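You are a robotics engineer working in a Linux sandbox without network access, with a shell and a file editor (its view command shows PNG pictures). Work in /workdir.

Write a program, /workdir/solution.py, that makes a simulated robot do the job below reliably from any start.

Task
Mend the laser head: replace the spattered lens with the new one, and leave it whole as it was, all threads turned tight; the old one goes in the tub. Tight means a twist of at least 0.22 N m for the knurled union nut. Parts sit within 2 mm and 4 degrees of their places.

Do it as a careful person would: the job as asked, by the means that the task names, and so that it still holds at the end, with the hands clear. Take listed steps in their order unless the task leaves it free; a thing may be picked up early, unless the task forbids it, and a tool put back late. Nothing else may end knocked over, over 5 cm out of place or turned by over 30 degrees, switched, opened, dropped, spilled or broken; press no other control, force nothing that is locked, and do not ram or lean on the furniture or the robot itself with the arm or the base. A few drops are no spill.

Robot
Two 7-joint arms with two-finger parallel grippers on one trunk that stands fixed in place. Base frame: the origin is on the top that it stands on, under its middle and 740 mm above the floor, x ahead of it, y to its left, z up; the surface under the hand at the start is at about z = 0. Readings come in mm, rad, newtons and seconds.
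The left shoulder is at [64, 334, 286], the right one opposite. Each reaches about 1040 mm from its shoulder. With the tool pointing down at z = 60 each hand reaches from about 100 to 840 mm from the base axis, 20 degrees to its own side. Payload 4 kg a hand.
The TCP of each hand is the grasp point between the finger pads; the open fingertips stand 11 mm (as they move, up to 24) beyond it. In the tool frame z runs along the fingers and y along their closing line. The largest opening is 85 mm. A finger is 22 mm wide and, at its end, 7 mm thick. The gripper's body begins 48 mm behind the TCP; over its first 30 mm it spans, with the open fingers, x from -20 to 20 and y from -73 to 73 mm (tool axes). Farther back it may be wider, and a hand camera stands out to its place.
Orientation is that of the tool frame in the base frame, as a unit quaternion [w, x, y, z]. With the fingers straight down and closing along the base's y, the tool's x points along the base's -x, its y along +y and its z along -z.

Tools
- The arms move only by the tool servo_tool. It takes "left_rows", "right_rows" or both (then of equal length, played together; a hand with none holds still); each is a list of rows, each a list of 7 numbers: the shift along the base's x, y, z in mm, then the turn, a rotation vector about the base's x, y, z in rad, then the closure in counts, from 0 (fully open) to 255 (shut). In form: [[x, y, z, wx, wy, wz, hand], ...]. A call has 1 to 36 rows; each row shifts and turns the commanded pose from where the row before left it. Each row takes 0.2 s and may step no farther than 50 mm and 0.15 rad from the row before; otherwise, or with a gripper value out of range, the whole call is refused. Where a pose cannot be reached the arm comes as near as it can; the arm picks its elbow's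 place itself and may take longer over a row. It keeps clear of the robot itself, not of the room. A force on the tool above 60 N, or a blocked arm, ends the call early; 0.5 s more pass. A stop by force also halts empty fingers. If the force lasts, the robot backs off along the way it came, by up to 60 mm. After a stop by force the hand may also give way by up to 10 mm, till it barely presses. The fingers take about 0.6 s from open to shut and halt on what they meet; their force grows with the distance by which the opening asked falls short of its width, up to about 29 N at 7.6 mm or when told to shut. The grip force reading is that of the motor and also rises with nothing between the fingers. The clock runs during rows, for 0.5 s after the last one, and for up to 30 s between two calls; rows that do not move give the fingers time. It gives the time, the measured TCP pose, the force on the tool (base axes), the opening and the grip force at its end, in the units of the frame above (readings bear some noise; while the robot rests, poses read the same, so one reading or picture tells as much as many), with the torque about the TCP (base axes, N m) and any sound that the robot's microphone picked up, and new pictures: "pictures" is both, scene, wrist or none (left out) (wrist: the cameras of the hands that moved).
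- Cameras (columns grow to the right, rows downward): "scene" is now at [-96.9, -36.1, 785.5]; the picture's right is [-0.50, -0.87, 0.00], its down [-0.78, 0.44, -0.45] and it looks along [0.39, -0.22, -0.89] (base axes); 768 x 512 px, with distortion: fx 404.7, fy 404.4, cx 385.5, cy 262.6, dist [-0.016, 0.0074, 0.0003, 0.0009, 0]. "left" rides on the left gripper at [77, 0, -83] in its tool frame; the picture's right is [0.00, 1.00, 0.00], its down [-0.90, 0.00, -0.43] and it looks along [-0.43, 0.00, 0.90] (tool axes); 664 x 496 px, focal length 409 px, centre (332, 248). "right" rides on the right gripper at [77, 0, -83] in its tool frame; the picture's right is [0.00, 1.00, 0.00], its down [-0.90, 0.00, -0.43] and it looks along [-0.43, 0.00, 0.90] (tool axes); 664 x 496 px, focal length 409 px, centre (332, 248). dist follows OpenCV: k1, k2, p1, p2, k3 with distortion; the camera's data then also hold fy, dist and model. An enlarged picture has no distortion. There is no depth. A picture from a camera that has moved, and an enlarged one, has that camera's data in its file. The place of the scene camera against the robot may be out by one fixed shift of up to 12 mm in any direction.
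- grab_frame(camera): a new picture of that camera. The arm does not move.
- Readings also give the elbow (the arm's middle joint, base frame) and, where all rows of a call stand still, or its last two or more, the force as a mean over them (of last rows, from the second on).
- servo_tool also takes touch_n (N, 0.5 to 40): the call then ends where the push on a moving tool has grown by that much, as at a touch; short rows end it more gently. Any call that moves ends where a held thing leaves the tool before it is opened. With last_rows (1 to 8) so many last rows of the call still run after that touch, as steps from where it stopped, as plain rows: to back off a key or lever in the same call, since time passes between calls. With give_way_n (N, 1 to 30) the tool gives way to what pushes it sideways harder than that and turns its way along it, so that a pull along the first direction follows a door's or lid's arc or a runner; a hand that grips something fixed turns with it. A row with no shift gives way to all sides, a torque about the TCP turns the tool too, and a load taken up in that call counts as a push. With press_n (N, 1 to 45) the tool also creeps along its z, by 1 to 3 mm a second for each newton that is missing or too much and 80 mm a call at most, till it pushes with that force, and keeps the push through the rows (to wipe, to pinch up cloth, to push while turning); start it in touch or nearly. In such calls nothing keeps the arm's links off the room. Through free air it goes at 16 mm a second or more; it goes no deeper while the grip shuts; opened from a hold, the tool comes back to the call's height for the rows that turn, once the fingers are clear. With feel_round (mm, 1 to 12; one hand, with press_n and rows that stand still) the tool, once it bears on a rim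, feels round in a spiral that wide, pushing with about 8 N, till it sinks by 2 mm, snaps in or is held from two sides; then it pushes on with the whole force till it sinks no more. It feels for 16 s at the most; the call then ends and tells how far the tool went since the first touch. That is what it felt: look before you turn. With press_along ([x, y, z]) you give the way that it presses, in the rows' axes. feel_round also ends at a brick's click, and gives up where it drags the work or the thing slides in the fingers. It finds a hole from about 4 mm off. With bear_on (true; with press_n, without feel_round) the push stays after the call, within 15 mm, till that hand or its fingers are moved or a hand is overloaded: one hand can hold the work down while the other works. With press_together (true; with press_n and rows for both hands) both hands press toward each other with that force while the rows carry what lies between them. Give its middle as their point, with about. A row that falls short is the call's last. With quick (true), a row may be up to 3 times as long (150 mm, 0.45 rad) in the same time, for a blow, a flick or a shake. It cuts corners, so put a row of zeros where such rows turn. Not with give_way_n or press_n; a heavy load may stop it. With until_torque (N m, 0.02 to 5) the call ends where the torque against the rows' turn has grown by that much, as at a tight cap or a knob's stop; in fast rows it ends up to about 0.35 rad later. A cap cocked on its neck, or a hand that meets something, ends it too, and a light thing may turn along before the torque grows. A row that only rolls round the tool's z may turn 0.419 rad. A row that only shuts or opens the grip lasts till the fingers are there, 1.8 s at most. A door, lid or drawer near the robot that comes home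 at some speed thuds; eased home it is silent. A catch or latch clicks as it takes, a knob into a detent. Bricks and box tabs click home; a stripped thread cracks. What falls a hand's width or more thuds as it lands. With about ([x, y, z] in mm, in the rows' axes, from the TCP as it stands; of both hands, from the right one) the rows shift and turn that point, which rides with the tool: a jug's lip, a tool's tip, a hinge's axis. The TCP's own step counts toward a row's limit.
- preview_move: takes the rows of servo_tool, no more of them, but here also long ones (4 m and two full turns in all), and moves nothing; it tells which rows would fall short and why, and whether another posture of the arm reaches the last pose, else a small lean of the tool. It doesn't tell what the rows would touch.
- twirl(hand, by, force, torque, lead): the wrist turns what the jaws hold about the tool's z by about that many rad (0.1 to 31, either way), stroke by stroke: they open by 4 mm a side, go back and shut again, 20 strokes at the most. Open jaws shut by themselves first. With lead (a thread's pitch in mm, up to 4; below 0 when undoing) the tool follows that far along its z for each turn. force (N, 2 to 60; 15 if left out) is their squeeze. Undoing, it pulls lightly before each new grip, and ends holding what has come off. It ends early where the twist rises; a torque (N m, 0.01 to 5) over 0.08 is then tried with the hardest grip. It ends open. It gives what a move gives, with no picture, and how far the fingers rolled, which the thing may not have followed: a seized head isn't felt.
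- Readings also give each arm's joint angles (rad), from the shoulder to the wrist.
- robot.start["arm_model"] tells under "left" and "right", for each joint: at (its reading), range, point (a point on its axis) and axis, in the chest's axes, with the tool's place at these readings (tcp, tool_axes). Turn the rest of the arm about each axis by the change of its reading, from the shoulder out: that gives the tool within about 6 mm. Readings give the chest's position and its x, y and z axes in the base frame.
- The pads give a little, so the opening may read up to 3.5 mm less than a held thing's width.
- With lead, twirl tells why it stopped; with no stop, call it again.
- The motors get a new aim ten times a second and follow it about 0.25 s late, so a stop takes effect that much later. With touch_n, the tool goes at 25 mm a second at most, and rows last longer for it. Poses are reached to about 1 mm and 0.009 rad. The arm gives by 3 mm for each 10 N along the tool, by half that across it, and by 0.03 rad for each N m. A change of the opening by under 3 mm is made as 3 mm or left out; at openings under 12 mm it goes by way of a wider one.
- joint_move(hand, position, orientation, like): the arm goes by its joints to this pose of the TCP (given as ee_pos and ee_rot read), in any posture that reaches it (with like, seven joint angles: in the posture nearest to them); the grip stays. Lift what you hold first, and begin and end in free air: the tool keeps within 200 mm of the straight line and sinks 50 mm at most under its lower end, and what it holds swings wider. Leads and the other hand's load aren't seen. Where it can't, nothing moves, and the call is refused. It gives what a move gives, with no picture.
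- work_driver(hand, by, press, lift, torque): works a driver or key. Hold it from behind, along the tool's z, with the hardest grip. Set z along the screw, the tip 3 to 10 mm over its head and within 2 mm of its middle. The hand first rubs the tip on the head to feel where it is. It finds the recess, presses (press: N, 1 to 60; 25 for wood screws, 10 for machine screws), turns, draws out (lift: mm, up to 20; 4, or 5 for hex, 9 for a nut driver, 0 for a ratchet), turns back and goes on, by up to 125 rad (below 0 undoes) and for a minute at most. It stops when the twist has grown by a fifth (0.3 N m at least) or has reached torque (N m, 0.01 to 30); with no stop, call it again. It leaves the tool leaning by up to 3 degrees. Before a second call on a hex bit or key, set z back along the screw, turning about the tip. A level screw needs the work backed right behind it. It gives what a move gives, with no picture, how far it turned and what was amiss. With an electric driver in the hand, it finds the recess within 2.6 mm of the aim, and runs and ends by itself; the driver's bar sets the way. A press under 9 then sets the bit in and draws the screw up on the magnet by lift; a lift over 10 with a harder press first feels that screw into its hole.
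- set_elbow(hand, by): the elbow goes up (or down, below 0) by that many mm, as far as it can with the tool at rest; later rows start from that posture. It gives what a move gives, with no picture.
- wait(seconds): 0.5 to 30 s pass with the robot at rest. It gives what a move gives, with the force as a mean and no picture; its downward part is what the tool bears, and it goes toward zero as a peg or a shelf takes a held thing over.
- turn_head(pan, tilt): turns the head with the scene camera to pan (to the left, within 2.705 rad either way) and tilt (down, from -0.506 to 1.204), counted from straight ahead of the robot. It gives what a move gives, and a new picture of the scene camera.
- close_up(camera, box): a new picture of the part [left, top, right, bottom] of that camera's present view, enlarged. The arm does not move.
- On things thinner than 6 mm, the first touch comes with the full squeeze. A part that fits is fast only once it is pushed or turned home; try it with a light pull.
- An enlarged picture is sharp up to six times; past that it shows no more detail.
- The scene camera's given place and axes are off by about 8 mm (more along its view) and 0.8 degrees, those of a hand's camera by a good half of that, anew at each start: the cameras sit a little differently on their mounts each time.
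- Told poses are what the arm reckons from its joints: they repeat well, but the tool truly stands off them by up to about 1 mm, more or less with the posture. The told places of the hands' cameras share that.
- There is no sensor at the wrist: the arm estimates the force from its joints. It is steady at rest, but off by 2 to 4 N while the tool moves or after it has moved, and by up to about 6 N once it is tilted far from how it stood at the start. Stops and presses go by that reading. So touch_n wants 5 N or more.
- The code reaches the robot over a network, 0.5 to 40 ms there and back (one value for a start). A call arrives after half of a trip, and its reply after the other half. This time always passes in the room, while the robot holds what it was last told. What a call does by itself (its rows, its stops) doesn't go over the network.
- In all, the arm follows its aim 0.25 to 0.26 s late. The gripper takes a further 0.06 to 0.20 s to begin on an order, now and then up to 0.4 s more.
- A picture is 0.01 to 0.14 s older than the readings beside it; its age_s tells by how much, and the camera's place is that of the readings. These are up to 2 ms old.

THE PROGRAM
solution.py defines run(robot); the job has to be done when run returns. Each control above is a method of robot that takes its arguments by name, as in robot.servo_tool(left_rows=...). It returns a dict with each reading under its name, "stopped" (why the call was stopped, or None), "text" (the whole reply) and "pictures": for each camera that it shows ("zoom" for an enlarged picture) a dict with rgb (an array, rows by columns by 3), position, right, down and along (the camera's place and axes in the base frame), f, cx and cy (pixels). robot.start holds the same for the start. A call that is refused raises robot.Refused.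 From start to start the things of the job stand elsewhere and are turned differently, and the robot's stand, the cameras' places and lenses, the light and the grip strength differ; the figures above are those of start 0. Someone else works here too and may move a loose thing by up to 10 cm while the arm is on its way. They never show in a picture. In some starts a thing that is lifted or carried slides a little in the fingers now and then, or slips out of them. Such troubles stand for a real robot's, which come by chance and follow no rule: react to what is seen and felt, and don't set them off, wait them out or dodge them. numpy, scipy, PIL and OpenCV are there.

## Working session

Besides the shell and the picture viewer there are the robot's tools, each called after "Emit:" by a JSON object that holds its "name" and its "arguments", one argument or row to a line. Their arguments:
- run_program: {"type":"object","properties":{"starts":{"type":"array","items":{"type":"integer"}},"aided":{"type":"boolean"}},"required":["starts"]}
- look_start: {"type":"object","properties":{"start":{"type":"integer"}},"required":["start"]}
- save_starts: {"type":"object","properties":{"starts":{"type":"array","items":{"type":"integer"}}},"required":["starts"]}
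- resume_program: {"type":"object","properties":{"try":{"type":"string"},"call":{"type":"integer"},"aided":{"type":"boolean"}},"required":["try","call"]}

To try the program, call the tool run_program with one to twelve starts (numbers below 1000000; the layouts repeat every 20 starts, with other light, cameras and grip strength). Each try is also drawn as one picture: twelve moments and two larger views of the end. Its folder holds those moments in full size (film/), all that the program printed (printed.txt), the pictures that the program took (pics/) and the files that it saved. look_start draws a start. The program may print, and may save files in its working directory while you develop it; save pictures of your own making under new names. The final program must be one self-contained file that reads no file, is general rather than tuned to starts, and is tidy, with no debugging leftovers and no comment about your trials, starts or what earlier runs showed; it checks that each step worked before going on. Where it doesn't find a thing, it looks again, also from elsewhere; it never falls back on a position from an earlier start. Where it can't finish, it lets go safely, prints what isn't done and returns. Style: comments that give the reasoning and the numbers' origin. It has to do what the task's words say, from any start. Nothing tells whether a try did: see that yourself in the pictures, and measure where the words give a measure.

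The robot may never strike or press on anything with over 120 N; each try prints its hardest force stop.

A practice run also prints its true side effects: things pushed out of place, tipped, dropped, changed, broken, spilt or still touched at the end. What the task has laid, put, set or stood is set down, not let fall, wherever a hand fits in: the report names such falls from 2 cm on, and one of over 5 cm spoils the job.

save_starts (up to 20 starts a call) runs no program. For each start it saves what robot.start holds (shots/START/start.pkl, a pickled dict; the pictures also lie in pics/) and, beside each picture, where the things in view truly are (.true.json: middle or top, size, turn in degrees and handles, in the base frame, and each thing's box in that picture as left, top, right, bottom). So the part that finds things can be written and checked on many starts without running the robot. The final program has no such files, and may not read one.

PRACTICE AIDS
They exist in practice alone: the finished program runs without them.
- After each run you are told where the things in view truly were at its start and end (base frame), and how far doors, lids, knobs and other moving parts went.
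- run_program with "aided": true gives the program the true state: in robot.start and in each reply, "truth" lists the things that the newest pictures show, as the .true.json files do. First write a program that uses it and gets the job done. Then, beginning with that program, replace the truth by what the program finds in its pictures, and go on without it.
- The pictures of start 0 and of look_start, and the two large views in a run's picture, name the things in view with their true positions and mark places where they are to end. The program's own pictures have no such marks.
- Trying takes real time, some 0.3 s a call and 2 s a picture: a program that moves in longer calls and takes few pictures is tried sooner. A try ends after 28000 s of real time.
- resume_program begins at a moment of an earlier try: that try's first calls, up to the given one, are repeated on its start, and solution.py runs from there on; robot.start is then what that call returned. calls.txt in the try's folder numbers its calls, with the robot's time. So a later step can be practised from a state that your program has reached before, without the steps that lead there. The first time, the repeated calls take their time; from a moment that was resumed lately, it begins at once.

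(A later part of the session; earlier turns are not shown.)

```bash
cd /workdir; sed -n 1,420p src/f_job.py
```

```text
# ---------------------------------------------------------------- the job

SURE = 0.5          # a part that is there gets 0.7 or more from Part.judge, and other things under 0.3
HIGH = 300.0        # the fingers clear the leaflet and all else with the TCP at this height
LOOSE = 95.0        # loose parts may have been moved unseen, so the hand crosses above the tallest, of 84 mm
STEEPEST = -0.42    # the tool leans 65 degrees at most; beyond that the wrist comes near the bench
STROKES = 6         # of the wrist from end to end, for the nut's four turns
PITCH = 1.5         # of its thread
STROKE_RISE = PITCH * WINDING / np.pi
NUT_FREE = 102.0    # height of the nut's underside when it rests on the neck, off the thread
ROUND_NUT = 66.0    # the opening in which the fingers pass round the nut, 6 mm clear of it
TIGHT = 0.36        # N m: the 0.22 asked for, and the 0.14 by which one reading of the twist may be off

Plan = namedtuple("Plan", "place axes stops")


class Job:
    def __init__(self, robot):
        self.robot = robot
        # The left arm does the work where it can: the tub stands under the right one's shoulder.
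        self.arms = [Arm(robot, "left"), Arm(robot, "right")]
        self.old, self.new = Lens("spattered lens", clean=False), Lens("new lens", clean=True)
        self.nozzle, self.nut = Nozzle("nozzle"), Nut("union nut")
        self.parts = [self.old, self.new, self.nozzle, self.nut]
        self.wanted = [self.new, self.nozzle, self.nut]
        self.stack = [self.old, self.nozzle, self.nut]    # what is on the head, from below
        self.tight = True
        self.laid = False            # whether the old lens was last set down, and did not fall
        self.doubted = [self.new]    # parts that have to be looked for
        self.hints = []              # poses at which a wide look has suggested one of them
        self.shunned = []            # poses of the tool that have come to nothing
        self.bench = None

    # ------------------------------------------------------------ getting to know the bench

    def scene_views(self):
        """The scene camera's view as it stands, then straight ahead and to either side."""
        for pan in (None, 0.0, -0.7, 0.7):
            reply = self.robot.grab_frame(camera="scene") if pan is None else self.robot.turn_head(pan=pan, tilt=1.1)
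            picture = reply["pictures"]["scene"]
            yield View(picture, np.array(picture["position"]), camera_axes(picture), bench_colour(picture))

    def head_shape(self):
        outlines = [raised(part.outline, part.seat) for part in self.stack]
        return Shape(*outlines[1:]) if self.nut in self.stack else Shape(NECK_OUTLINE, *outlines)

    def heads_in(self, view):
        """Where a copper cone stands over a dark nut with bench all round, unlike those drawn on the leaflet."""
        shape, found = self.head_shape(), []
        for pixel in spots(view, "copper", 10, 175):
            foot = at(view.on_level(pixel, 175), 0)
            green = view.sample(view.like("bench"), view.project(foot + 100 * RING)).mean()
            found.append((green * coverage(view, shape, Pose(foot, UP)), foot))
        return [foot for score, foot in sorted(found, key=lambda f: -f[0]) if score > 0.2 and 90 < foot[0] < 600]

    def find_head(self):
        """Find the head in the scene camera's picture, then with the hand's. Gives the wide views from above it."""
        arm = self.arm
        for each in self.arms:
            self.rest(each)
        for scene in self.scene_views():
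            for foot in self.heads_in(scene)[:2]:
                try:
                    arm.go(at(foot, HIGH), arm.wound(foot, -WINDING))
                    for head in self.heads_in(arm.look())[:1]:
                        return self.calibrate(head)
                except Setback as why:
                    print(f"Looking on, as {why}.")
                self.rest(arm)
        raise Trouble("the laser head was not found")

    def calibrate(self, head):
        """Look at the head from all round, and find the mount of the camera that makes these views agree.

        Gives the wide views, which also show the bench.
        """
        arm, shape = self.arm, self.head_shape()
        windings = np.linspace(-WINDING, WINDING, 4)
        arm.go(at(head, HIGH), arm.wound(head, -WINDING))
        shots = []
        for height, winding in [(HIGH, w) for w in windings] + [(220.0, w) for w in windings[::-1]]:
            arm.go(at(head, height))
            arm.wind(winding)
            view = arm.look() if height == HIGH else arm.look_at(at(head, shape.height - 45), 60)
            shots.append((view, arm.place, arm.axes))

        def apply(x):
            """x: the mount's shift and turn, the head's place, and the arm's own small error in each view."""
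            camera = arm.camera[0] + x[:3], arm.camera[1] @ turn(x[3:6])
            for k, (view, place, axes) in enumerate(shots):
                view.eye, view.axes = place + axes @ camera[0] + at(x[8 + 2 * k:], 0), axes @ camera[1]
            return camera, Pose(at(head[:2] + x[6:8], 0), UP)

        def errors(x, edges, spread):
            pose = apply(x)[1]
            off = np.concatenate([misfit(view, pose, e) for (view, _, _), e in zip(shots, edges)]) / spread
            return np.r_[0.45 * np.sign(off) * np.sqrt(np.log1p(off ** 2)), x / expected]

        # The task gives about 4 mm and 8 mrad for the mount, and up to 1 mm for the arm.
        expected = np.r_[[4.0] * 3, [0.008] * 3, 30, 30, [0.3] * (2 * len(shots))]
        x = np.zeros(len(expected))
        for reach in (14, 10, 6, 4, 2.5, 1.5, 1, 0.8):
            pose = apply(x)[1]
            edges = [find_edges(view, shape, pose, reach) for view, _, _ in shots]
            x = least_squares(errors, x, x_scale=expected, args=(edges, reach / 5), max_nfev=5).x
        camera, pose = apply(x)
        agree = np.mean([(abs(misfit(view, pose, e)) < 0.5).sum() / max(e.tried, 1)
                         for (view, _, _), e in zip(shots, edges)])
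        dbg("calib", arm.side, x[:3], x[3:6] * 1000, pose.foot, abs(x[8:]).max(), agree)  #D
        if agree < 0.4:
            raise Setback("the views of the head do not agree")
        arm.camera, arm.head = camera, pose.foot
        return [view for view, _, _ in shots[:4]]

    def prepare(self):
        """Map the bench, and calibrate both hands' cameras while the whole head is there to do it on."""
        left, right = self.arms
        views = self.find_head()
        self.bench, right.head = Bench(views, left.head), left.head
        self.bench.tub = next(filter(None, (find_tub(view, left.head) for view in views)), None)
        for part in self.stack:
            self.note(part, Pose(at(left.head, part.seat), UP))
        best = best_sighting(found for view in views for found in self.sightings(view, self.new))
        if best.sure > SURE:
            self.note(self.new, best.pose)
        dbg_truth("first", self.new, best)  #D
        try:
            self.use(right)
            self.calibrate(left.head)
        except Setback as why:
            print(f"The right camera stays as it was given, as {why}.")

    # ------------------------------------------------------------ keeping track of the parts

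    def note(self, part, pose):
        """Record where a part was seen, whether that is on the head, and whether it sits right there."""
        part.pose, offset = pose, norm((pose.foot - self.arm.head)[:2])
        highest = NUT_FREE if part is self.nut and not self.tight else part.seat
        part.seated = offset < 4 and pose.tilt < 0.05 and part.seat - 3 < pose.foot[2] < highest + 2
        on_head = norm((part.middle - self.arm.head)[:2]) < 45 and part.middle[2] > 85
        if on_head and part not in self.stack:
            self.stack.append(part)
        elif not on_head and part in self.stack:
            self.stack.remove(part)
        self.doubted = [p for p in self.doubted if p is not part]

    def in_tub(self):
        old, tub = self.old, self.bench.tub
        return bool(tub) and old is not self.arm.load and old.middle[2] < TUB_RIM and in_box(
            old.middle[:2], *tub, TUB_HALF - 8)

    def screens(self, part):
        """What may hide a part from the camera: the head's neck and the other parts."""
        arm = self.arm
        others = [(p.shape, arm.grip.carried_by(arm.place, arm.axes) if p is arm.load else p.pose)
                  for p in self.parts if p is not part and p.pose]
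        return others + [(Shape(NECK_OUTLINE), Pose(arm.head, UP))]

    def sightings(self, view, part):
        """Where this picture shows the part, nearly whole, on the bench or on the head; the likeliest first."""
        def on_bench(pixel):
            place = view.on_level(pixel, part.patch[1])
            return norm(place[:2]) < 850 and self.bench.fixed[cells(place)] < 60

        def on_head(pixel):
            return norm((view.on_level(pixel, part.seat + part.patch[0]) - self.arm.head)[:2]) < 45

        twins = [p.pose for p in self.parts if p is not part and p.colour == part.colour and p not in self.doubted]
        found = [each for level, possible in ((0.0, on_bench), (part.seat, on_head))
                 for each in part.sightings(view, level, possible, self.screens(part))
                 if view.shows(view.project(part.shape.points(each.pose))).mean() > 0.75
                 and not any(part.alike(each.pose, twin, 12) for twin in twins)]
        return sorted(found, key=lambda each: -each.sure - 0.05 * each.pose.axis[2])

    def close_view(self, part):
        return self.arm.look_at(part.middle, max(part.shape.radius + 20, part.shape.height * 0.7))

    def see(self, part):
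        """Measure the part where it should be; if it is not just there, it has to be looked for."""
        best = part.judge(self.close_view(part), part.pose, 6.0, self.screens(part))
        dbg_truth("see", part, best)  #D
        # A fit that is weak, as of the nut in deep shadow, counts only if it bears out what was known.
        if best.sure < 0.3 or not part.alike(best.pose, part.pose, *((10, 0.3) if best.sure > SURE else (3, 0.1))):
            self.doubted.append(part)
            raise Setback(f"the {part.name} is not where it should be")
        self.note(part, best.pose)

    def look_about(self):
        """A wide look before the hand goes down, as someone may have moved a thing into its way."""
        view, moved = self.arm.look(), []
        for part in self.parts:
            if part.pose and part not in self.stack and part is not self.arm.load:
                if coverage(view, part.shape, part.pose, self.screens(part)) < 0.4:
                    best = best_sighting(self.sightings(view, part))
                    if best.sure > 0.6 and 10 < norm(best.pose.foot - part.pose.foot) < 130 and not any(
                            part.alike(best.pose, other, 10) for other in self.hints):
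                        dbg_truth("about", part, best)  #D
                        part.pose = best.pose
                        self.hints.append(best.pose)
                        self.doubted.append(part)
                        moved.append(part.name)
        tub = find_tub(view, self.bench.head)
        if tub and (not self.bench.tub or norm(tub[0] - self.bench.tub[0]) > 25):
            self.bench.tub = tub
            moved.append("tub")
        if moved:
            raise Setback(f"the {' and the '.join(moved)} seemed to have been moved")

    def stand_round(self, place, heights):
        """Bring a camera to each side of this place in turn, at these heights, with whichever arm gets there."""
        for height, winding in product(heights, (0.8, -0.8, -WINDING + 0.1, WINDING - 0.1)):
            for arm in [self.arm] if self.arm.load else self.arms:
                above = at(place, height)
                if arm.reaches(above, FINGERS_DOWN):
                    self.use(arm)
                    if not arm.load:
                        arm.open_to(85)
                    best = self.best_of([(0.0, above, arm.wound(above, winding))], self.room(), arm.gap, 0.0)
                    if best:
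                        self.travel(best)
                        yield arm
                        break

    def likely_places(self, last, colour, radius):
        """Where to look for a thing: where it was, round the head, where the scene camera hints, and farther out."""
        def places():
            yield from (last, self.bench.head)
            self.rest(self.arm)
            for scene in list(self.scene_views()):
                for pixel in spots(scene, colour, radius, 10)[:3]:
                    yield scene.on_level(pixel, 10)
            for x, y in ((-60, 170), (-60, -170), (120, 280), (120, -280), (40, 420), (40, -420)):
                yield self.bench.head + [x, y, 0]

        tried = []
        for place in places():
            if all(norm((place - other)[:2]) > 50 for other in tried) and self.bench.fixed[cells(place)] < 150:
                tried.append(place)
                yield place

    def inspect(self, part):
        """How a part lies shows only from near by, and one view can mislead: two from different sides must agree."""
        views, guesses, best, screens = [], [part.pose], best_sighting([]), self.screens(part)
        for _ in self.stand_round(part.middle, (max(part.middle[2] + part.depth + 20, LOOSE + 35), HIGH)):
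            views.append(self.close_view(part))
            guesses += [found.pose for found in self.sightings(views[-1], part)[:2]]
            for guess in guesses if len(views) > 1 else []:
                (a, eye_a), (b, eye_b) = sorted(((part.judge(view, guess, 5.0, screens), view.eye) for view in views),
                                                key=lambda each: each[0].sure)[-2:]
                if part.alike(a.pose, b.pose, 8, 0.15):
                    middles = [found.pose.point(part.shape.height / 2) for found in (a, b)]
                    foot = b.pose.foot + crossing([eye_a, eye_b], middles) - middles[1]
                    best = best_sighting([best, Sighting(a.sure, Pose(foot, b.pose.axis))])
            if best.sure > 0.65 or len(views) == 4 or (len(views) == 3 and best.sure < 0.3):
                break
        dbg_truth("inspect", part, best)  #D
        return best

    def search(self, part):
        last, inspected = part.middle if part.pose else self.bench.head, []
        for place in self.likely_places(last, part.colour, part.patch[1]):
            for arm in self.stand_round(place, [HIGH]):
                rough = best_sighting(found for found in self.sightings(arm.look(), part)
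                                      if sum(part.alike(found.pose, other, 25) for other in inspected) < 2)
                dbg_truth("rough", part, rough)  #D
                if rough.sure > 0.35:
                    part.pose = rough.pose
                    inspected.append(rough.pose)
                    best = self.inspect(part)
                    if best.sure > SURE:
                        return self.note(part, best.pose)
        raise Trouble(f"the {part.name} was not found")

    def locate_tub(self):
        last = at(self.bench.tub[0], 0) if self.bench.tub else self.bench.head
        for place in self.likely_places(last, "red", 50):
            for arm in self.stand_round(place, (170.0, HIGH)):
                tub = find_tub(arm.look(), place)
                dbg("tub", tub)  #D
                if tub:
                    self.bench.tub = tub
                    return
        raise Trouble("the tub was not found")

    # ------------------------------------------------------------ getting about

    def room(self, without=None):
        return Room(self.bench.heights([p for p in self.parts if p.pose and p not in (without, self.arm.load)]))

    def route(self, arm, goal, room):
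        """Stops up, across and down to the goal's poses, as low as keeps 20 mm from everything; or None."""
        arm.raise_elbow()
        points = hand_points(arm.gap)
        if arm.load:
            points = np.vstack([points, arm.load.shape.points(arm.grip)])
        (start, start_axes), (end, end_axes) = arm.aim, goal[0]
        lowest = LOOSE - min((points @ axes.T)[:, 2].min() for axes in (start_axes, end_axes))
        heights = [0.0] * (norm(end - start) < 30) + [*np.arange(lowest, HIGH, 25), HIGH]
        over_head = [(at(self.bench.head, HIGH), arm.wound(self.bench.head, 0.0))]
        ways = [(z, [], z) for z in heights] + [(a, over_head, b) for a in (lowest, HIGH) for b in (lowest, HIGH)]
        tries = []
        for first, detour, last in ways:
            stops = [(at(start, max(start[2], first)), start_axes), *detour, (at(end, max(end[2], last)), end_axes)]
            crossing = arm.path(stops, 15.0)[len(arm.path(stops[:1], 15.0)) - 1:]
            if tries.count(bool(detour)) < 2 and all(arm.reaches(*stop) for stop in stops[1:]) and (
                    first == last == HIGH or all(room.clearance(p + points @ a.T) >= 20 for p, a in crossing)):
                if arm.can_follow(stops + goal):
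                    return stops + goal[:1]
                tries.append(bool(detour))
        return None

    def travel(self, plan):
        arm, stops, step = self.arm, plan.stops, 30.0 if self.arm.load else 45.0
        if plan.place[2] < LOOSE < stops[-2][0][2]:
            arm.follow(arm.path(stops[:-1], step))
            self.look_about()
            stops = stops[-1:]
        arm.follow(arm.path(stops, step))

    def go_to(self, place, axes):
        stops = self.route(self.arm, [(place, axes)], self.room())
        if not stops:
            raise Setback(f"the {self.arm.side} arm finds no way there")
        self.travel(Plan(place, axes, stops))

    def rest(self, arm):
        """Up, and out to its own side, where it is clear of the other arm and of the scene camera's view."""
        place = np.array([280.0, arm.sign * 660.0, 430.0])
        goal = [(place, arm.wound(place, 0.0))]
        if norm(arm.aim[0] - place) > 10:
            stops = self.bench and self.route(arm, goal, self.room())
            arm.follow(arm.path(stops or [(at(arm.aim[0], max(arm.aim[0][2], HIGH)), arm.aim[1])] + goal))

    def use(self, arm):
        if arm is not self.arm:
            self.rest(self.arm)
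            self.arm = arm

    def ranked(self, arm, choices, room, gap, back):
        """Those of these (cost, place, axes) that are in reach and clear up to back mm behind, the best first."""
        points, found = hand_points(gap), []
        for cost, place, axes in choices:
            winding, behind = abs(arm.winding(place, axes)), place - back * axes[:, 2]
            way_in = place, behind, at(behind, max(behind[2], LOOSE + 25))
            if axes[2, 2] < STEEPEST and winding <= WINDING and all(arm.reaches(stop, axes) for stop in way_in):
                clear = min(room.clearance(place - b * axes[:, 2] + points @ axes.T) for b in (0, back / 2, back))
                failed = sum(norm(place - p) < 15 and norm(turn_of(axes @ a.T)) < 0.5 for p, a in self.shunned)
                if clear:
                    found.append((cost + winding + 40 / clear + 25 * failed, place, axes))
        return sorted(found, key=lambda choice: choice[0])

    def best_of(self, choices, room, gap, back):
        """The best choice that the working arm truly gets to, with the way to back mm behind it."""
        ranked, whole_room, refused = self.ranked(self.arm, choices, room, gap, back), self.room(), []
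        for cost, place, axes in ranked:
            if len(refused) < 8 and all(norm(place - p) > 30 or norm(turn_of(axes @ a.T)) > 0.3 for p, a in refused):
                stops = self.route(self.arm, [(place - back * axes[:, 2], axes), (place, axes)], whole_room)
                if stops:
                    dbg("best", self.arm.side, cost, place, self.arm.winding(place, axes), axes[:, 2], len(ranked))  #D
                    return Plan(place, axes, stops)
                refused.append((place, axes))
        return None

    def reach_for(self, choices, room, gap, back):
        """Bring whichever hand gets there to back mm behind the best of these choices, and give that one; or None."""
        for arm in self.arms:
            if self.ranked(arm, choices, room, gap, back):
                self.use(arm)
                arm.open_to(gap)
                best = self.best_of(choices, room, gap, back)
                if best:
                    self.travel(best)
                    return best
        return None

    # ------------------------------------------------------------ picking up

    def grasps(self, part, pose, leans):
        """Grips with the fingers closing across the part's axis, and leant from it by these angles."""
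        for heading in np.arctan2(pose.axis[1], pose.axis[0]) + AROUND:
            for lean in {*leans, *(-np.array(leans))}:
                axes = pose.axes @ tool_axes(heading) @ turn([0, lean, 0])
                yield 15 * angle_between(axes[:, 2], -UP), part.grasp(pose, axes), axes

    def approach(self, part, gap):
        """Bring a hand to just behind a grip on the part, and give that grip.

        Best is a square grip. A leant one can still stand the part up; any other can lay it down anew,
        on its side and turned so that the next grip is such a one.
        """
        room, side = self.room(part), np.pi / 2 + part.sag
        kinds = [[0.0], [*np.arange(part.lean, 0.1, -0.2)], [side - 0.3, side, side + 0.3, np.pi - part.lean]]
        for leans in [sum(kinds, [np.pi])] if part is self.old else kinds:    # any way up will do in the tub
            plan = self.reach_for(list(self.grasps(part, part.pose, leans)), room, gap, part.depth)
            if plan:
                return plan
        self.doubted.append(part)
        if part not in self.stack:
            self.drag(part)
        raise Setback(f"no grip had room at the {part.name}")

    def drag(self, part):
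        """Rest the fingertips on a part that lies too near something, and draw it toward the open."""
        room, points, gap = self.room(part), part.shape.points(part.pose, 3.0), 14.0
        blocked = room.heights > max(points[:, 2].min(), 0) + 3
        free = distance_to(blocked) - distance_to(~blocked)
        way = max(np.vstack([length * RING for length in (25, 40, 55)]),
                  key=lambda way: sum(free[cells(points + t * way)].min() for t in (0.3, 0.6, 1.0)))
        choices = []
        for share, heading, lean in product((0.3, 0.5, 0.7), AROUND, (0.0, -0.4, 0.4)):
            axes, spot = tool_axes(heading) @ turn([0, lean, 0]), part.pose.point(share * part.shape.height)
            top = points[np.linalg.norm((points - spot)[:, :2], axis=1) < gap, 2].max()
            if abs(np.dot(axes[:, 1], part.pose.axis)) < 0.3:    # the two tips straddle it, so that it cannot roll
                choices.append((10 * abs(lean) + 10 * abs(share - 0.5), at(spot, top) - fingertip(gap) * axes[:, 2], axes))
        if self.reach_for(choices, room, gap, 15.0):
            arm = self.arm
            if arm.advance(25.0, step=2.0, touch_n=6):
                dbg("drag", part.name, way, arm.place, arm.force)  #D
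                arm.go(arm.aim[0] + way, step=4.0, press_n=6)
```

```bash
cd /workdir; sed -n 421,830p src/f_job.py
```

```text
                dbg("dragged", arm.place, arm.force)  #D
            arm.go(arm.aim[0] + 30 * UP)

    def pick(self, part):
        gap = max(part.width + 12, 2 * part.shape.radius + 8)
        expected = part.pose
        plan = self.approach(part, gap)
        self.see(part)
        if norm(part.pose.foot - expected.foot) > 6 or angle_between(part.pose.axis, expected.axis) > 0.12:
            raise Setback(f"the {part.name} lies otherwise than it seemed")
        arm, axes = self.arm, plan.axes
        if max(part.pose.tilt, expected.tilt) > 0.05:
            axes = turn(swing(expected.axis, part.pose.axis)) @ axes
        place = part.grasp(part.pose, axes)
        self.shunned.append((place, axes))
        self.reach_in(part, place, axes)
        self.take(part)
        self.shunned.pop()
        arm.go(arm.aim[0] + 20 * UP, step=6.0)

    def reach_in(self, part, place, axes):
        """Line up with a grip and go in along the fingers, gently."""
        arm = self.arm
        arm.go(place - np.dot(place - arm.aim[0], axes[:, 2]) * axes[:, 2], axes)
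        if arm.go(place, step=5.0, touch_n=7) and norm(arm.place - place) > 3:
            raise Setback(f"the fingers met something on their way to the {part.name}")

    def take(self, part):
        arm = self.arm
        arm.open_to(0)
        if abs(arm.gap - part.width) > 3.5:
            self.doubted.append(part)
            raise Setback(f"the fingers did not close on the {part.name}")
        arm.load, arm.grip = part, part.pose.seen_from(arm.place, arm.axes)
        self.laid &= part is not self.old
        if part in self.stack:
            self.stack.remove(part)

    def check_grip(self):
        """Measure how the load sits in the fingers, for it may slide or swing there at any time."""
        arm, part = self.arm, self.arm.load
        guess = arm.grip.carried_by(arm.place, arm.axes)
        view = arm.look_at(guess.point(part.shape.height / 2), max(part.shape.radius + 14, part.shape.height * 0.75))
        best = part.judge(view, guess, 6.0, self.screens(part))
        if best.sure < 0.6:
            pads = arm.place + (fingertip(arm.gap) - 5) * arm.axes[:, 2]
            swung = [guess.seen_from(pads, np.eye(3)).carried_by(pads + 5 * arm.axes[:, 2], turn(a * arm.axes[:, 1]))
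                     for a in (-0.6, -0.3, 0.0, 0.3, 0.6)]
            best = best_sighting([best] + [part.judge(view, pose, 10.0, self.screens(part)) for pose in swung])
        dbg_truth("grip", part, best)  #D
        if best.sure > 0.35:
            arm.grip = best.pose.seen_from(arm.place, arm.axes)
        dbg("   in hand", arm.grip.foot, np.degrees(arm.grip.axis[:2]))  #D

    # ------------------------------------------------------------ putting down

    def holding_at(self, pose, axes):
        """The tool's place, and its axes near these, that bring the load to this pose."""
        grip = self.arm.grip
        axes = turn(swing(axes @ grip.axis, pose.axis)) @ axes
        return pose.foot - axes @ grip.foot, axes

    def lower(self, pose, looks):
        """Bring the load down to this pose, looking at it at these heights. Tells how high it met something."""
        arm = self.arm
        for height in looks:
            if arm.go(*self.holding_at(pose.lifted(height), arm.aim[1]), step=5.0, touch_n=7):
                break
            self.check_grip()
        else:
            arm.go(*self.holding_at(pose.lifted(height), arm.aim[1]))
            arm.go(arm.aim[0] - (height + 6) * UP, step=2.0, touch_n=6)
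        return arm.grip.carried_by(arm.place, arm.axes).foot[2] - pose.foot[2]

    def release(self):
        arm, part = self.arm, self.arm.load
        arm.load = None
        self.laid |= part is self.old
        self.note(part, arm.grip.carried_by(arm.place, arm.axes))
        self.doubted.append(part)    # until it has been seen there
        arm.open_to(part.width + 12)
        arm.advance(-part.depth, step=15.0)
        self.see(part)

    def ways_to_rest(self, spot, room):
        """(cost, place, axes) for the load at this spot: upright if the grip allows, else ready to be stood up."""
        arm, part = self.arm, self.arm.load
        for heading in AROUND[::2]:
            axes = tool_axes(heading)
            toward = axes @ arm.grip.axis
            lying = part.shape.resting(spot, part.lying(np.arctan2(toward[1], toward[0])))
            yield (0.0, *self.holding_at(part.shape.resting(spot, UP), axes))
            if part is self.old:
                # It may lie any way in the tub, and a leant hand reaches farther.
                for cost, axis in ((0.0, -UP), (10.0, lying.axis), (15.0, unit(UP + 0.4 * unit(arm.shoulder - spot)))):
                    yield (cost, *self.holding_at(part.shape.resting(spot, axis), axes))
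            elif abs(toward[2]) < 0.9:
                then = self.ranked(arm, self.grasps(part, lying, [part.lean]), room, part.width + 12, part.depth)
                yield (40 + (then[0][0] if then else 60), *self.holding_at(lying, axes))

    def set_down(self, spots_wanted):
        """Rest the load on the best of these (cost, place) that the hand can reach."""
        arm, part = self.arm, self.arm.load
        self.check_grip()
        room = self.room()
        choices = [(cost + extra, place, axes) for cost, spot in spots_wanted
                   for extra, place, axes in self.ways_to_rest(spot, room)]
        best = self.best_of(choices, room, part.width + 12, 45.0)
        if not best:
            raise Setback(f"there is no way to set the {part.name} down")
        pose = arm.grip.carried_by(best.place, best.axes)
        self.travel(best)
        short = self.lower(pose, [12.0])
        dbg("set down", part.name, pose.foot, pose.axis, short)  #D
        if short > 8 or (pose.tilt > 1 and part is not self.old):    # a part laid on its side twice is laid otherwise
            self.shunned.append(best[:2])
        if short > 8:
            raise Setback(f"the {part.name} met something on its way down")
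        self.release()

    def park(self):
        """On a bare place near the head, with room round it for the hand and for a neighbour that gets moved."""
        bare, free = distance_to(~self.bench.bare), distance_to(self.room().heights > 0)
        from_head = np.linalg.norm(GRID - self.bench.head[:2], axis=-1)
        from_shoulder = np.linalg.norm(GRID - self.arms[0].shoulder[:2], axis=-1)
        cost = 0.03 * from_head - 0.15 * np.minimum(free, 90) - 0.1 * np.minimum(bare, 60)
        cost[(bare < 32) | (free < 45) | (GRID[..., 0] < 110) | (FROM_ARM < 250) | (from_shoulder > 680)] = np.inf
        found = []
        while len(found) < 6 and np.isfinite(cost.min()):
            best = np.unravel_index(cost.argmin(), cost.shape)
            found.append((cost[best], at(GRID[best], 0)))
            cost[np.linalg.norm(GRID - GRID[best], axis=-1) < 60] = np.inf
        self.set_down(found)

    def put_in_tub(self):
        self.locate_tub()
        self.set_down([(0.0, at(self.bench.tub[0], TUB_FLOOR))])

    def look_at_head(self):
        """Tells whether the head bears what it should, and finds its axis afresh with the arm as it stands now."""
        arm, shape = self.arm, self.head_shape()
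        view = arm.look_at(at(arm.head, (shape.height + 99) / 2), 35 + (shape.height - 99) / 3)
        pose, agree = fit(view, shape, Pose(arm.head, UP), STANDING, 2.5)
        dbg("head", pose.foot, agree)  #D
        if agree > SURE:
            arm.head = pose.foot
        return agree > SURE

    def put_on_head(self):
        arm, part = self.arm, self.arm.load
        self.check_grip()
        if angle_between(arm.grip.axis, -UP) > 0.12:
            return self.park()    # to take it again, squarely
        pose = Pose(at(arm.head, NUT_FREE if part is self.nut else part.seat), UP)
        # It starts clear over what is on the head, with a last look just before it has to fit in.
        looks = [100.0, 72.0] if part is self.nut else [25.0, 10.0]
        axes = arm.wound(pose.foot, WINDING - 0.4 if part is self.nut else 0.0)
        self.go_to(*self.holding_at(pose.lifted(looks[0]), axes))
        for _ in range(4):
            short = self.lower(pose, looks)
            dbg("on head", part.name, short, arm.force)  #D
            if short < 2:
                break
            arm.go(arm.aim[0] + 8 * UP)
            looks = [short + 8]
        self.release()
        if part.seated and part is not self.nut:
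            self.look_at_head()

    # ------------------------------------------------------------ the union nut

    def close_on_nut(self):
        self.arm.open_to(self.nut.width - 10)    # the full squeeze comes at 7.6 mm short
        dbg("close", self.arm.place, self.arm.gap, self.arm.force, self.arm.torque)  #D
        if abs(self.arm.gap - self.nut.width) > 4.5:
            self.doubted.append(self.nut)
            raise Setback("the fingers did not close on the union nut")

    def reach_round_nut(self, by):
        """Get the open fingers deep round the nut, with room to swivel them so far about it.

        A hard twist needs the whole of the pads on the nut, so the hand leans to pass beside the nozzle's tip.
        """
        self.use(self.arms[0])
        arm, nut, room = self.arm, self.nut, self.room(self.nut)
        arm.open_to(ROUND_NUT)
        choices = [(cost, *grip) for cost, *grip in self.grasps(nut, Pose(at(arm.head, nut.pose.foot[2]), UP), [0.6])
                   if self.ranked(arm, [(cost, *swivelled(*grip, arm.head, by))], room, ROUND_NUT, nut.depth)]
        best = self.best_of(choices, room, ROUND_NUT, nut.depth)
        if not best:
            raise Setback("the hand does not get round the union nut")
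        self.travel(best)
        self.reach_in(nut, best.place, best.axes)

    def leave_nut(self):
        self.arm.open_to(ROUND_NUT)
        self.arm.advance(-self.nut.depth, step=15.0)

    def loosen(self):
        """The twist rises over the last 0.3 rad of the thread, so this frees it with plenty to spare."""
        self.reach_round_nut(0.8)
        self.close_on_nut()
        self.tight = self.nut.seated = False
        self.arm.swivel(0.8)
        self.leave_nut()

    def tighten(self):
        """Turn on in small steps until the nut has twice held against the twist.

        The torque reading drifts by 0.3 N m as the joints move, so the twist is taken as its drop on letting go.
        """
        self.reach_round_nut(-1.0)
        arm, twists = self.arm, []
        while len(twists) < 14 and not self.tight:
            self.close_on_nut()
            arm.swivel(-0.07)
            holding = arm.twist
            arm.open_to(self.nut.width + 6)
            twists.append(holding - arm.twist)
            self.tight = sum(twist > TIGHT for twist in twists) >= 2
        dbg("twists", np.array(twists), arm.force)  #D
        self.leave_nut()

    def feel_tip(self, winding):
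        """Only a square grip gives long strokes. Touch the nozzle's tip with the palm, to grip as deep as it allows."""
        self.use(self.arms[0])
        arm = self.arm
        arm.open_to(ROUND_NUT)
        self.go_to(at(arm.head, 225), arm.wound(arm.head, winding))
        arm.go(at(arm.head, 152), step=5.0, touch_n=7)
        arm.go(at(arm.head, 140), step=1.5, touch_n=6)
        dbg("tip", arm.place, arm.force)  #D
        if arm.place[2] > 148:    # the tip is 192 mm up and the palm 48 mm behind the TCP
            self.doubted.append(self.nut)
            raise Setback("the hand met something over the head")
        return arm.place[2] + 0.5

    def regrip(self, winding, height):
        """Let go of the nut, wind the wrist, and take it again."""
        arm = self.arm
        arm.open_to(ROUND_NUT)
        arm.go(at(arm.head, height + 1))
        arm.wind(winding)
        arm.go(at(arm.head, height))
        self.close_on_nut()

    def nut_is_free(self):
        """Pull 4 mm: on its thread the nut holds the hand back with some 10 N, and off it, it comes along."""
        arm = self.arm
        start = arm.place[2]
        arm.advance(-4.0, step=2.0)
        dbg("pull", arm.place[2] - start, arm.force, arm.gap)  #D
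        free = arm.place[2] - start > 2.8 and arm.force[2] > -4
        arm.advance(4.0, step=2.0)
        return free

    def unscrew(self):
        first_pull = STROKES if self.tight else 0
        self.loosen()
        arm, lowest = self.arm, self.feel_tip(-WINDING)
        for count in range(2 * STROKES):
            self.regrip(-WINDING, lowest)
            if count >= first_pull and self.nut_is_free():
                self.nut.pose = Pose(at(arm.head, NUT_FREE), UP)
                self.take(self.nut)
                arm.go(arm.aim[0] + 25 * UP, step=5.0)
                self.check_grip()
                arm.go(arm.aim[0] + 85 * UP, step=10.0)
                return
            arm.roll(2 * WINDING, rise=STROKE_RISE)
        raise Setback("the union nut does not come off")

    def screw_down(self):
        """Turn the nut down until the twist rises; the reading errs in motion, so that counts only near the seat."""
        lowest, arm = self.feel_tip(WINDING), self.arm
        to_go = 2 * np.pi * (self.nut.pose.foot[2] - self.nut.seat) / PITCH    # good to 5 rad
        for _ in range(2 * STROKES):
            self.regrip(WINDING, lowest + STROKE_RISE)
            stopped = arm.roll(-2 * WINDING, rise=-STROKE_RISE, until_torque=0.3)
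            to_go -= WINDING - arm.winding(arm.place, arm.axes)
            dbg("stroke", stopped, to_go, arm.torque, arm.force)  #D
            if to_go < (5 if stopped else -5):
                break
        arm.open_to(ROUND_NUT)
        arm.go(at(arm.head, 220))

    def screw_tight(self):
        for _ in range(4):
            self.screw_down()
            self.see(self.nut)
            self.tighten()
            self.see(self.nut)
            if self.tight:
                return    # if it was seen to be still high, it is cocked, and will be taken off again
        self.nut.seated = False
        raise Setback("the union nut does not get tight")

    # ------------------------------------------------------------ what to do next

    def in_order(self):
        """Whether all that is on the head belongs there and sits right."""
        return self.stack == self.wanted[:len(self.stack)] and all(part.seated for part in self.stack)

    def step(self):
        """Do the next thing that the state of the work calls for. Tells whether the job is done."""
        load, due = self.arm.load, self.wanted[len(self.stack):][:1]
        doubted = [part for part in self.doubted if part not in self.stack[:-1]]
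        dbg("STEP load", load and load.name, [p.name + "?" * (not p.seated) for p in self.stack], [p.name for p in doubted])  #D
        if load is self.old:
            self.put_in_tub()
        elif load:
            (self.put_on_head if self.in_order() and load in due else self.park)()
        elif doubted:
            self.search(doubted[0])
        elif not self.in_order():
            top = self.stack[-1]
            threaded = top is self.nut and norm((top.pose.foot - self.arm.head)[:2]) < 4 and top.pose.foot[2] < 108
            self.unscrew() if threaded else self.pick(top)
        elif not self.in_tub():
            self.pick(self.old)
        elif due:
            self.pick(*due)
        elif not self.tight:
            self.screw_tight()
        elif not self.laid:
            self.pick(self.old)    # it fell into the tub, and is to be set down there
        else:
            self.locate_tub()
            self.see(self.old)
            return self.in_tub()
        return False

    def back_off(self):
        """After a setback: out of touch with whatever the hand has met."""
        arm = self.arm
        arm.raise_elbow()
        if arm.load:
            arm.go(arm.aim[0] + 15 * UP, step=5.0)
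        elif arm.aim[0][2] < 200:
            arm.open_to(min(arm.gap + 12, 85))
            arm.advance(-40, step=10.0)

    def work(self):
        self.prepare()
        setbacks = 0
        # With nothing amiss the job takes 15 steps, and a fall adds up to six.
        for _ in range(100):
            try:
                if self.step():
                    return
                continue
            except Slip as slip:
                over_head = norm((slip.part.middle - self.bench.head)[:2]) < 80    # then it may have struck it
                self.doubted += [slip.part] + self.stack[-1:] * over_head
                print(f"Looking for it, as {slip}.")
                dbg("SLIP", slip, slip.part.pose.foot)  #D
            except (Setback, self.robot.Refused) as why:
                print(f"Once more, as {why}.")
                dbg("SETBACK", why)  #D
            setbacks += 1
            if setbacks > 30:
                break
            try:
                self.back_off()
            except Slip as slip:
                self.doubted.append(slip.part)
            except Setback:
                pass
        raise Trouble("too much went wrong")

    def let_go(self):
        """Park what the hand still holds; failing that, lower it until it rests on something, and leave it there."""
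        arm = self.arm
        with suppress(Setback, self.robot.Refused):
            self.park()
        if arm.load:
            with suppress(Setback, self.robot.Refused):
                arm.go(at(arm.aim[0], 15.0), step=5.0, touch_n=6)
            arm.load = None
            arm.open_to(85)

    def wind_up(self):
        """Empty the hands and take them clear, and tell what is left undone."""
        try:
            if self.arm.load:
                self.let_go()
            self.rest(self.arm)
        except (Setback, self.robot.Refused) as why:
            print(f"While clearing up, {why}.")
        undone = [f"the {part.name} is not in its place on the head" for part in self.wanted
                  if part not in self.stack or not part.seated]
        undone += ["the union nut is not tight"] * (not self.tight)
        undone += ["the spattered lens is not set down in the tub"] * (not (self.laid and self.in_tub()))
        print("Not done: " + "; ".join(undone) + "." if undone else "The laser head is mended.")
        dbg("DONE", undone)  #D


def run(robot):
    robot = dbg_robot(robot)  #D
    job = Job(robot)
    dbg_job(job)  #D
    try:
        job.work()
    except Exception as why:    # whatever it is, the hands must not be left holding or touching anything
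        print(f"Stopping, as {why}.")
        dbg("TROUBLE", why, traceback.format_exc())  #D
    job.wind_up()
```

```bash
cd /workdir; cat dev/build.sh dev/hook.sh dev/lg.sh dev/dbg.py dev/x8.py dev/x7.py dev/x6.py; ls runs | tail -30
```

```text
#!/bin/bash
cd /workdir
if [ "$1" = final ]; then cat src/[a-z]_*.py | grep -v '#D$' > solution.py; else cat src/[a-z]_*.py dev/dbg.py > solution.py; fi
python3 -c "import ast;ast.parse(open('/workdir/solution.py').read())"
#!/bin/bash
cd /workdir; (cat src/[a-z]_*.py dev/dbg.py; sed "s|^SCEN = .*|SCEN = $2|" dev/$1.py) > solution.py
#!/bin/bash
# short log: dev/lg.sh RUNPREFIX [pattern]
for d in /workdir/runs/$1*; do echo "== $(basename $d)"; grep -E "${2:-SLIP|SETBACK|TROUBLE|CRASH|DONE|MOVED|Error|preview|thud|crack}" $d/out.txt | cut -c1-${3:-170}; done
import pickle, time, traceback, builtins, sys
np.set_printoptions(suppress=True, precision=2, linewidth=250)
_out = open('out.txt', 'w'); _S = dict(t=0, truth=[], n=0, calls=0, job=None, T={})
def dbg(*a):
    builtins.print('%6.1f #%d' % (_S['t'], _S['calls']), *[round(float(x), 2) if isinstance(x, (float, np.floating)) else x for x in a], file=_out, flush=True)
_N = {'nozzle': 'welding nozzle', 'union nut': 'knurled union nut'}
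def dbg_truth(tag, part, best):
    sure, pose = best
    if pose is None: return dbg(tag.upper(), part.name, 'none')
    t = [t for t in _S['truth'] if t['name'] == _N.get(part.name, part.name)]
    c = pose.point(part.shape.height / 2)
    dbg(tag.upper(), part.name, 'c', c, 'tilt', np.degrees(pose.tilt), 'sure', sure, *(['ERR', (c - t[0]['centre']).round(1), 'true tilt', t[0]['tilt']] if t else []))
def dbg_view(arm, view, picture):
    j = _S['job']; f = sys._getframe(2).f_code.co_name
    pic = dict(picture); pic['rgb'] = cv2.imencode('.jpg', picture['rgb'], [cv2.IMWRITE_JPEG_QUALITY, 97, cv2.IMWRITE_JPEG_SAMPLING_FACTOR, cv2.IMWRITE_JPEG_SAMPLING_FACTOR_444])[1]
    e = dict(pic=pic, tag=f, eye=view.eye, axes=view.axes, green=arm.green, place=arm.place, R=arm.axes, gap=arm.gap, truth=_S['truth'], side=arm.side, load=arm.load and arm.load.name, grip=arm.grip and tuple(arm.grip), poses={p.name: p.pose and tuple(p.pose) for p in j.parts}, head=arm.head, t=_S['t'])
    with open('log.pkl', 'ab') as o: pickle.dump(e, o)
    dbg('pic', _S['n'], f); _S['n'] += 1
    return view
def dbg_job(job): _S['job'] = job
class _Proxy:
    def __init__(s, robot): s._r = robot; s.start = robot.start; s.Refused = robot.Refused
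    def __getattr__(s, name):
        f = getattr(s._r, name)
        def call(**kw):
            r = f(**kw); _S['calls'] += 1
            _S['t'] = r.get('time_s', _S['t'])
            if r.get('truth') is not None:
                _S['truth'] = r['truth']
                for t in r['truth']:
                    c = np.array(t.get('centre', t.get('top'))); o = _S['T'].get(t['name']); j = _S['job']
                    held = j and j.arm.load and _N.get(j.arm.load.name, j.arm.load.name) == t['name']
                    if o is not None and not held and o[1] is False and norm(c - o[0]) > 7: dbg('MOVED', t['name'], o[0], c, t.get('tilt'), 'hand', j.arm.place)
                    _S['T'][t['name']] = (c, bool(held))
            if name == 'servo_tool':
                sd = 'left' if 'left_rows' in kw else 'right'; _S['q'] = (sd, np.array(r[sd + '_joint angles']), np.array(r[sd + '_elbow']))
                if _S.get('verbose') or ('short' in r['text'] and not r['stopped']): dbg('   q', *_S['q'], r[sd + '_ee_pos'], len(kw[sd + '_rows']), [l[:200] for l in r['text'].split('\n') if 'short' in l])
            if r['stopped']: dbg('   stopped:', r['stopped'][:140])
            if name == 'preview_move' and 'every row' not in r['text']: dbg('   preview:', r['text'][:140])
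            if name == 'servo_tool':
                for l in r['text'].split('\n'):
                    if any(w in l for w in ('sound', 'thud', 'click', 'crack', 'heard')): dbg('   ', l[:150])
            return r
        return call
def dbg_robot(robot): return _Proxy(robot)
_run = run
def run(robot):
    try: _run(robot)
    except Exception:
        dbg('CRASH', traceback.format_exc()); raise
_step = Job.step
def step(self):
    st = dict(call=_S['calls'], arms=[dict(camera=a.camera, head=a.head, green=a.green, aim=a.aim, closure=a.closure, load=a.load and a.load.name, grip=a.grip and tuple(a.grip)) for a in self.arms],
              arm=self.arms.index(self.arm), parts={p.name: (p.pose and tuple(p.pose), p.seated) for p in self.parts}, stack=[p.name for p in self.stack], tight=self.tight, laid=self.laid,
              doubted=[p.name for p in self.doubted], bench=dict(head=self.bench.head, bare=np.packbits(self.bench.bare), tub=self.bench.tub))
    with open('state.pkl', 'ab') as o: pickle.dump(st, o)
    return _step(self)
Job.step = step
def restore(robot, run, call):
    with open('/workdir/runs/%s/state.pkl' % run, 'rb') as f:
        while True:
            st = pickle.load(f)
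            if st['call'] == call: break
    robot = dbg_robot(robot); s = dict(robot.start); s['pictures'] = {c: robot.grab_frame(camera=c)['pictures'][c] for c in ('left', 'right')}; robot.start = s
    job = Job(robot); dbg_job(job); P = {p.name: p for p in job.parts}
    for a, d in zip(job.arms, st['arms']):
        a.camera, a.head, a.green, a.aim, a.closure, a.load, a.grip = d['camera'], d['head'], d['green'], d['aim'], d['closure'], P.get(d['load']), d['grip'] and Pose(*d['grip'])
    job.arm = job.arms[st['arm']]
    for n, (pose, seated) in st['parts'].items(): P[n].pose, P[n].seated = pose and Pose(*pose), seated
    job.stack, job.doubted, job.tight, job.laid = [P[n] for n in st['stack']], [P[n] for n in st['doubted']], st['tight'], st['laid']
    b = job.bench = Bench.__new__(Bench); b.head, b.tub = st['bench']['head'], st['bench']['tub']
    bare = np.unpackbits(st['bench']['bare'])[:GRID[..., 0].size].reshape(GRID.shape[:2]) > 0
    global from_above
    keep = from_above; from_above = lambda *a: bare; tub = b.tub; b.__init__([0], b.head); b.tub = tub; from_above = keep
    job.prepare = lambda: None
    return job
SCEN = None
def _run(robot):
    run_, call, todo = SCEN
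    job = restore(robot, run_, call); P = {p.name: p for p in job.parts}
    def until(step):
        job.step = step
        try: job.work()
        except Trouble as why: dbg('TROUBLE', why); return False
        return True
    def in_hand(part):
        def step():
            if job.arm.load is part: return True
            if job.arm.load: job.park()
            elif job.doubted: job.search(job.doubted[0])
            else: job.pick(part)
        return step
    def parked(part):
        def step():
            if job.arm.load is job.old: job.put_in_tub()
            elif job.arm.load: job.park()
            elif job.doubted: job.search(job.doubted[0])
            elif part.pose.tilt > 0.1 and part is not job.old or part in job.stack: job.pick(part)
            else: return True
        return step
    for name, rel, head, lean in todo:
        part = P[name]; t0 = _S['t']
        if not until(in_hand(part)): break
        arm = job.arm; spot = at(arm.head, 0) + rel; job.check_grip()
        try:
            axes = tool_axes(head) @ turn([0, lean, 0]); place = spot - axes @ arm.grip.foot
            job.go_to(at(place, 200), axes); arm.go(place, step=10.0, touch_n=6); part.pose = arm.grip.carried_by(arm.place, arm.axes); arm.load = None
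            arm.open_to(part.width + 7); job.robot.wait(seconds=1); arm.go(at(place, 200))
        except Setback as why: dbg('hook', why)
        t = [t for t in job.robot.grab_frame(camera=arm.side)['truth'] if t['name'] == _N.get(name, name)]
        dbg('ROUND dropped', name, 'at', spot - arm.head, '->', *([np.array(t[0]['centre']) - arm.head, t[0]['tilt']] if t else []))
        job.doubted.append(part); t0 = _S['t']
        if not until(in_hand(part)) or not until(parked(part)): break
        dbg('ROUND ok', name, _S['t'] - t0)
    job.wind_up()
SCEN = None
def _run(robot):
    run_, call, seed, names, rad, tilt = SCEN
    job = restore(robot, run_, call); rng = np.random.default_rng(seed); P = {p.name: p for p in job.parts}
    def until(step):
        job.step = step
        try: job.work()
        except Trouble as why: dbg('TROUBLE', why); return False
        return True
    def in_hand(part):
        def step():
            if job.arm.load is part and angle_between(job.arm.grip.axis, -UP) < 0.12: return True
            if job.arm.load: job.park()
            elif job.doubted: job.search(job.doubted[0])
            else: job.pick(part)
        return step
    def parked(part):
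        def step():
            if job.arm.load: job.park()
            elif job.doubted: job.search(job.doubted[0])
            elif part.pose.tilt > 0.1 or part in job.stack: job.pick(part)
            else: return True
        return step
    for name in names:
        part = P[name]; t0 = _S['t']
        if not until(in_hand(part)): break
        dbg('ROUND got', name, _S['t'] - t0)
        arm = job.arm; a = rng.uniform(0, 2 * np.pi); r = rng.uniform(*rad)
        spot = at(arm.head + r * np.array([np.cos(a), np.sin(a), 0]), 200 if name == 'union nut' else 125)
        try:
            job.go_to(*job.holding_at(Pose(spot, UP), arm.wound(spot, 0.0)))
            p, R = arm.aim; arm.go(p, R @ turn([0, rng.uniform(-tilt, tilt), 0])); arm.load = None; part.pose = Pose(spot, UP)
            arm.open_to(85); arm.go(p + 20 * UP, R); job.robot.wait(seconds=2)
        except Setback as why: dbg('hook', why)
        t = [t for t in job.robot.grab_frame(camera='scene')['truth'] + job.robot.grab_frame(camera=arm.side)['truth'] if t['name'] == _N.get(name, name)]
        dbg('ROUND dropped', name, 'at', spot - arm.head, '->', *([np.array(t[0]['centre']) - arm.head, t[0]['tilt']] if t else []))
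        job.doubted.append(part); t0 = _S['t']
        if not until(in_hand(part)) or not until(parked(part)): break
        dbg('ROUND ok', name, _S['t'] - t0)
    job.wind_up()
# forced drops: the part is let fall, tilted, on its n-th carry
SCEN = eval(open('/workdir/dev/scen.txt').read())
_travel = Job.travel
def travel(self, plan):
    arm = self.arm
    if 'scen' not in _S:
        key = int(self.robot.start['pictures']['scene']['rgb'].sum())
        n = int(open('/workdir/dev/count.txt').read()) if False else key
        _S['rng'] = np.random.default_rng(key); _S['scen'] = list(SCEN); _S['carry'] = {}
    if arm.load:
        k = _S['carry'][arm.load.name] = _S['carry'].get(arm.load.name, 0) + 1
        for s in _S['scen']:
            if s[0] == arm.load.name and s[1] == k:
                rng = _S['rng']; poses = arm.path(plan.stops[:-1], 20.0); n0 = len(arm.path(plan.stops[:1], 20.0))
                u = rng.uniform(*s[2]); arm.follow(poses[:n0 + int(u * (len(poses) - n0))] or [arm.aim])
                a = rng.uniform(*s[3]); p, R = arm.aim; part = arm.load; arm.load = None
                high = at(p, max(p[2], 190)); arm.go(high)
                for sign in rng.permutation([1, -1]):
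                    R2 = R @ turn([0, sign * a, 0])
                    if arm.reaches(high, R2) and arm.can_follow([(high, R2)]): break
                else: R2 = R
                arm.go(high, R2); arm.open_to(85); arm.go(high, R); arm.load = part
                dbg('FORCED drop', s, 'at', high, 'tilt', a)
                arm.open_to(0)
    return _travel(self, plan)
Job.travel = travel
019_start10
019_start11
019_start12
019_start13
019_start14
019_start15
019_start16
019_start4
019_start6
019_start7
019_start8
019_start9
020_start13
020_start14
021_start13
021_start14
021_start17
021_start18
021_start19
021_start4
022_start13
023_start0
023_start3
023_start6
023_start9
024_start0
024_start3
025_start3
026_start3
027_start3
```

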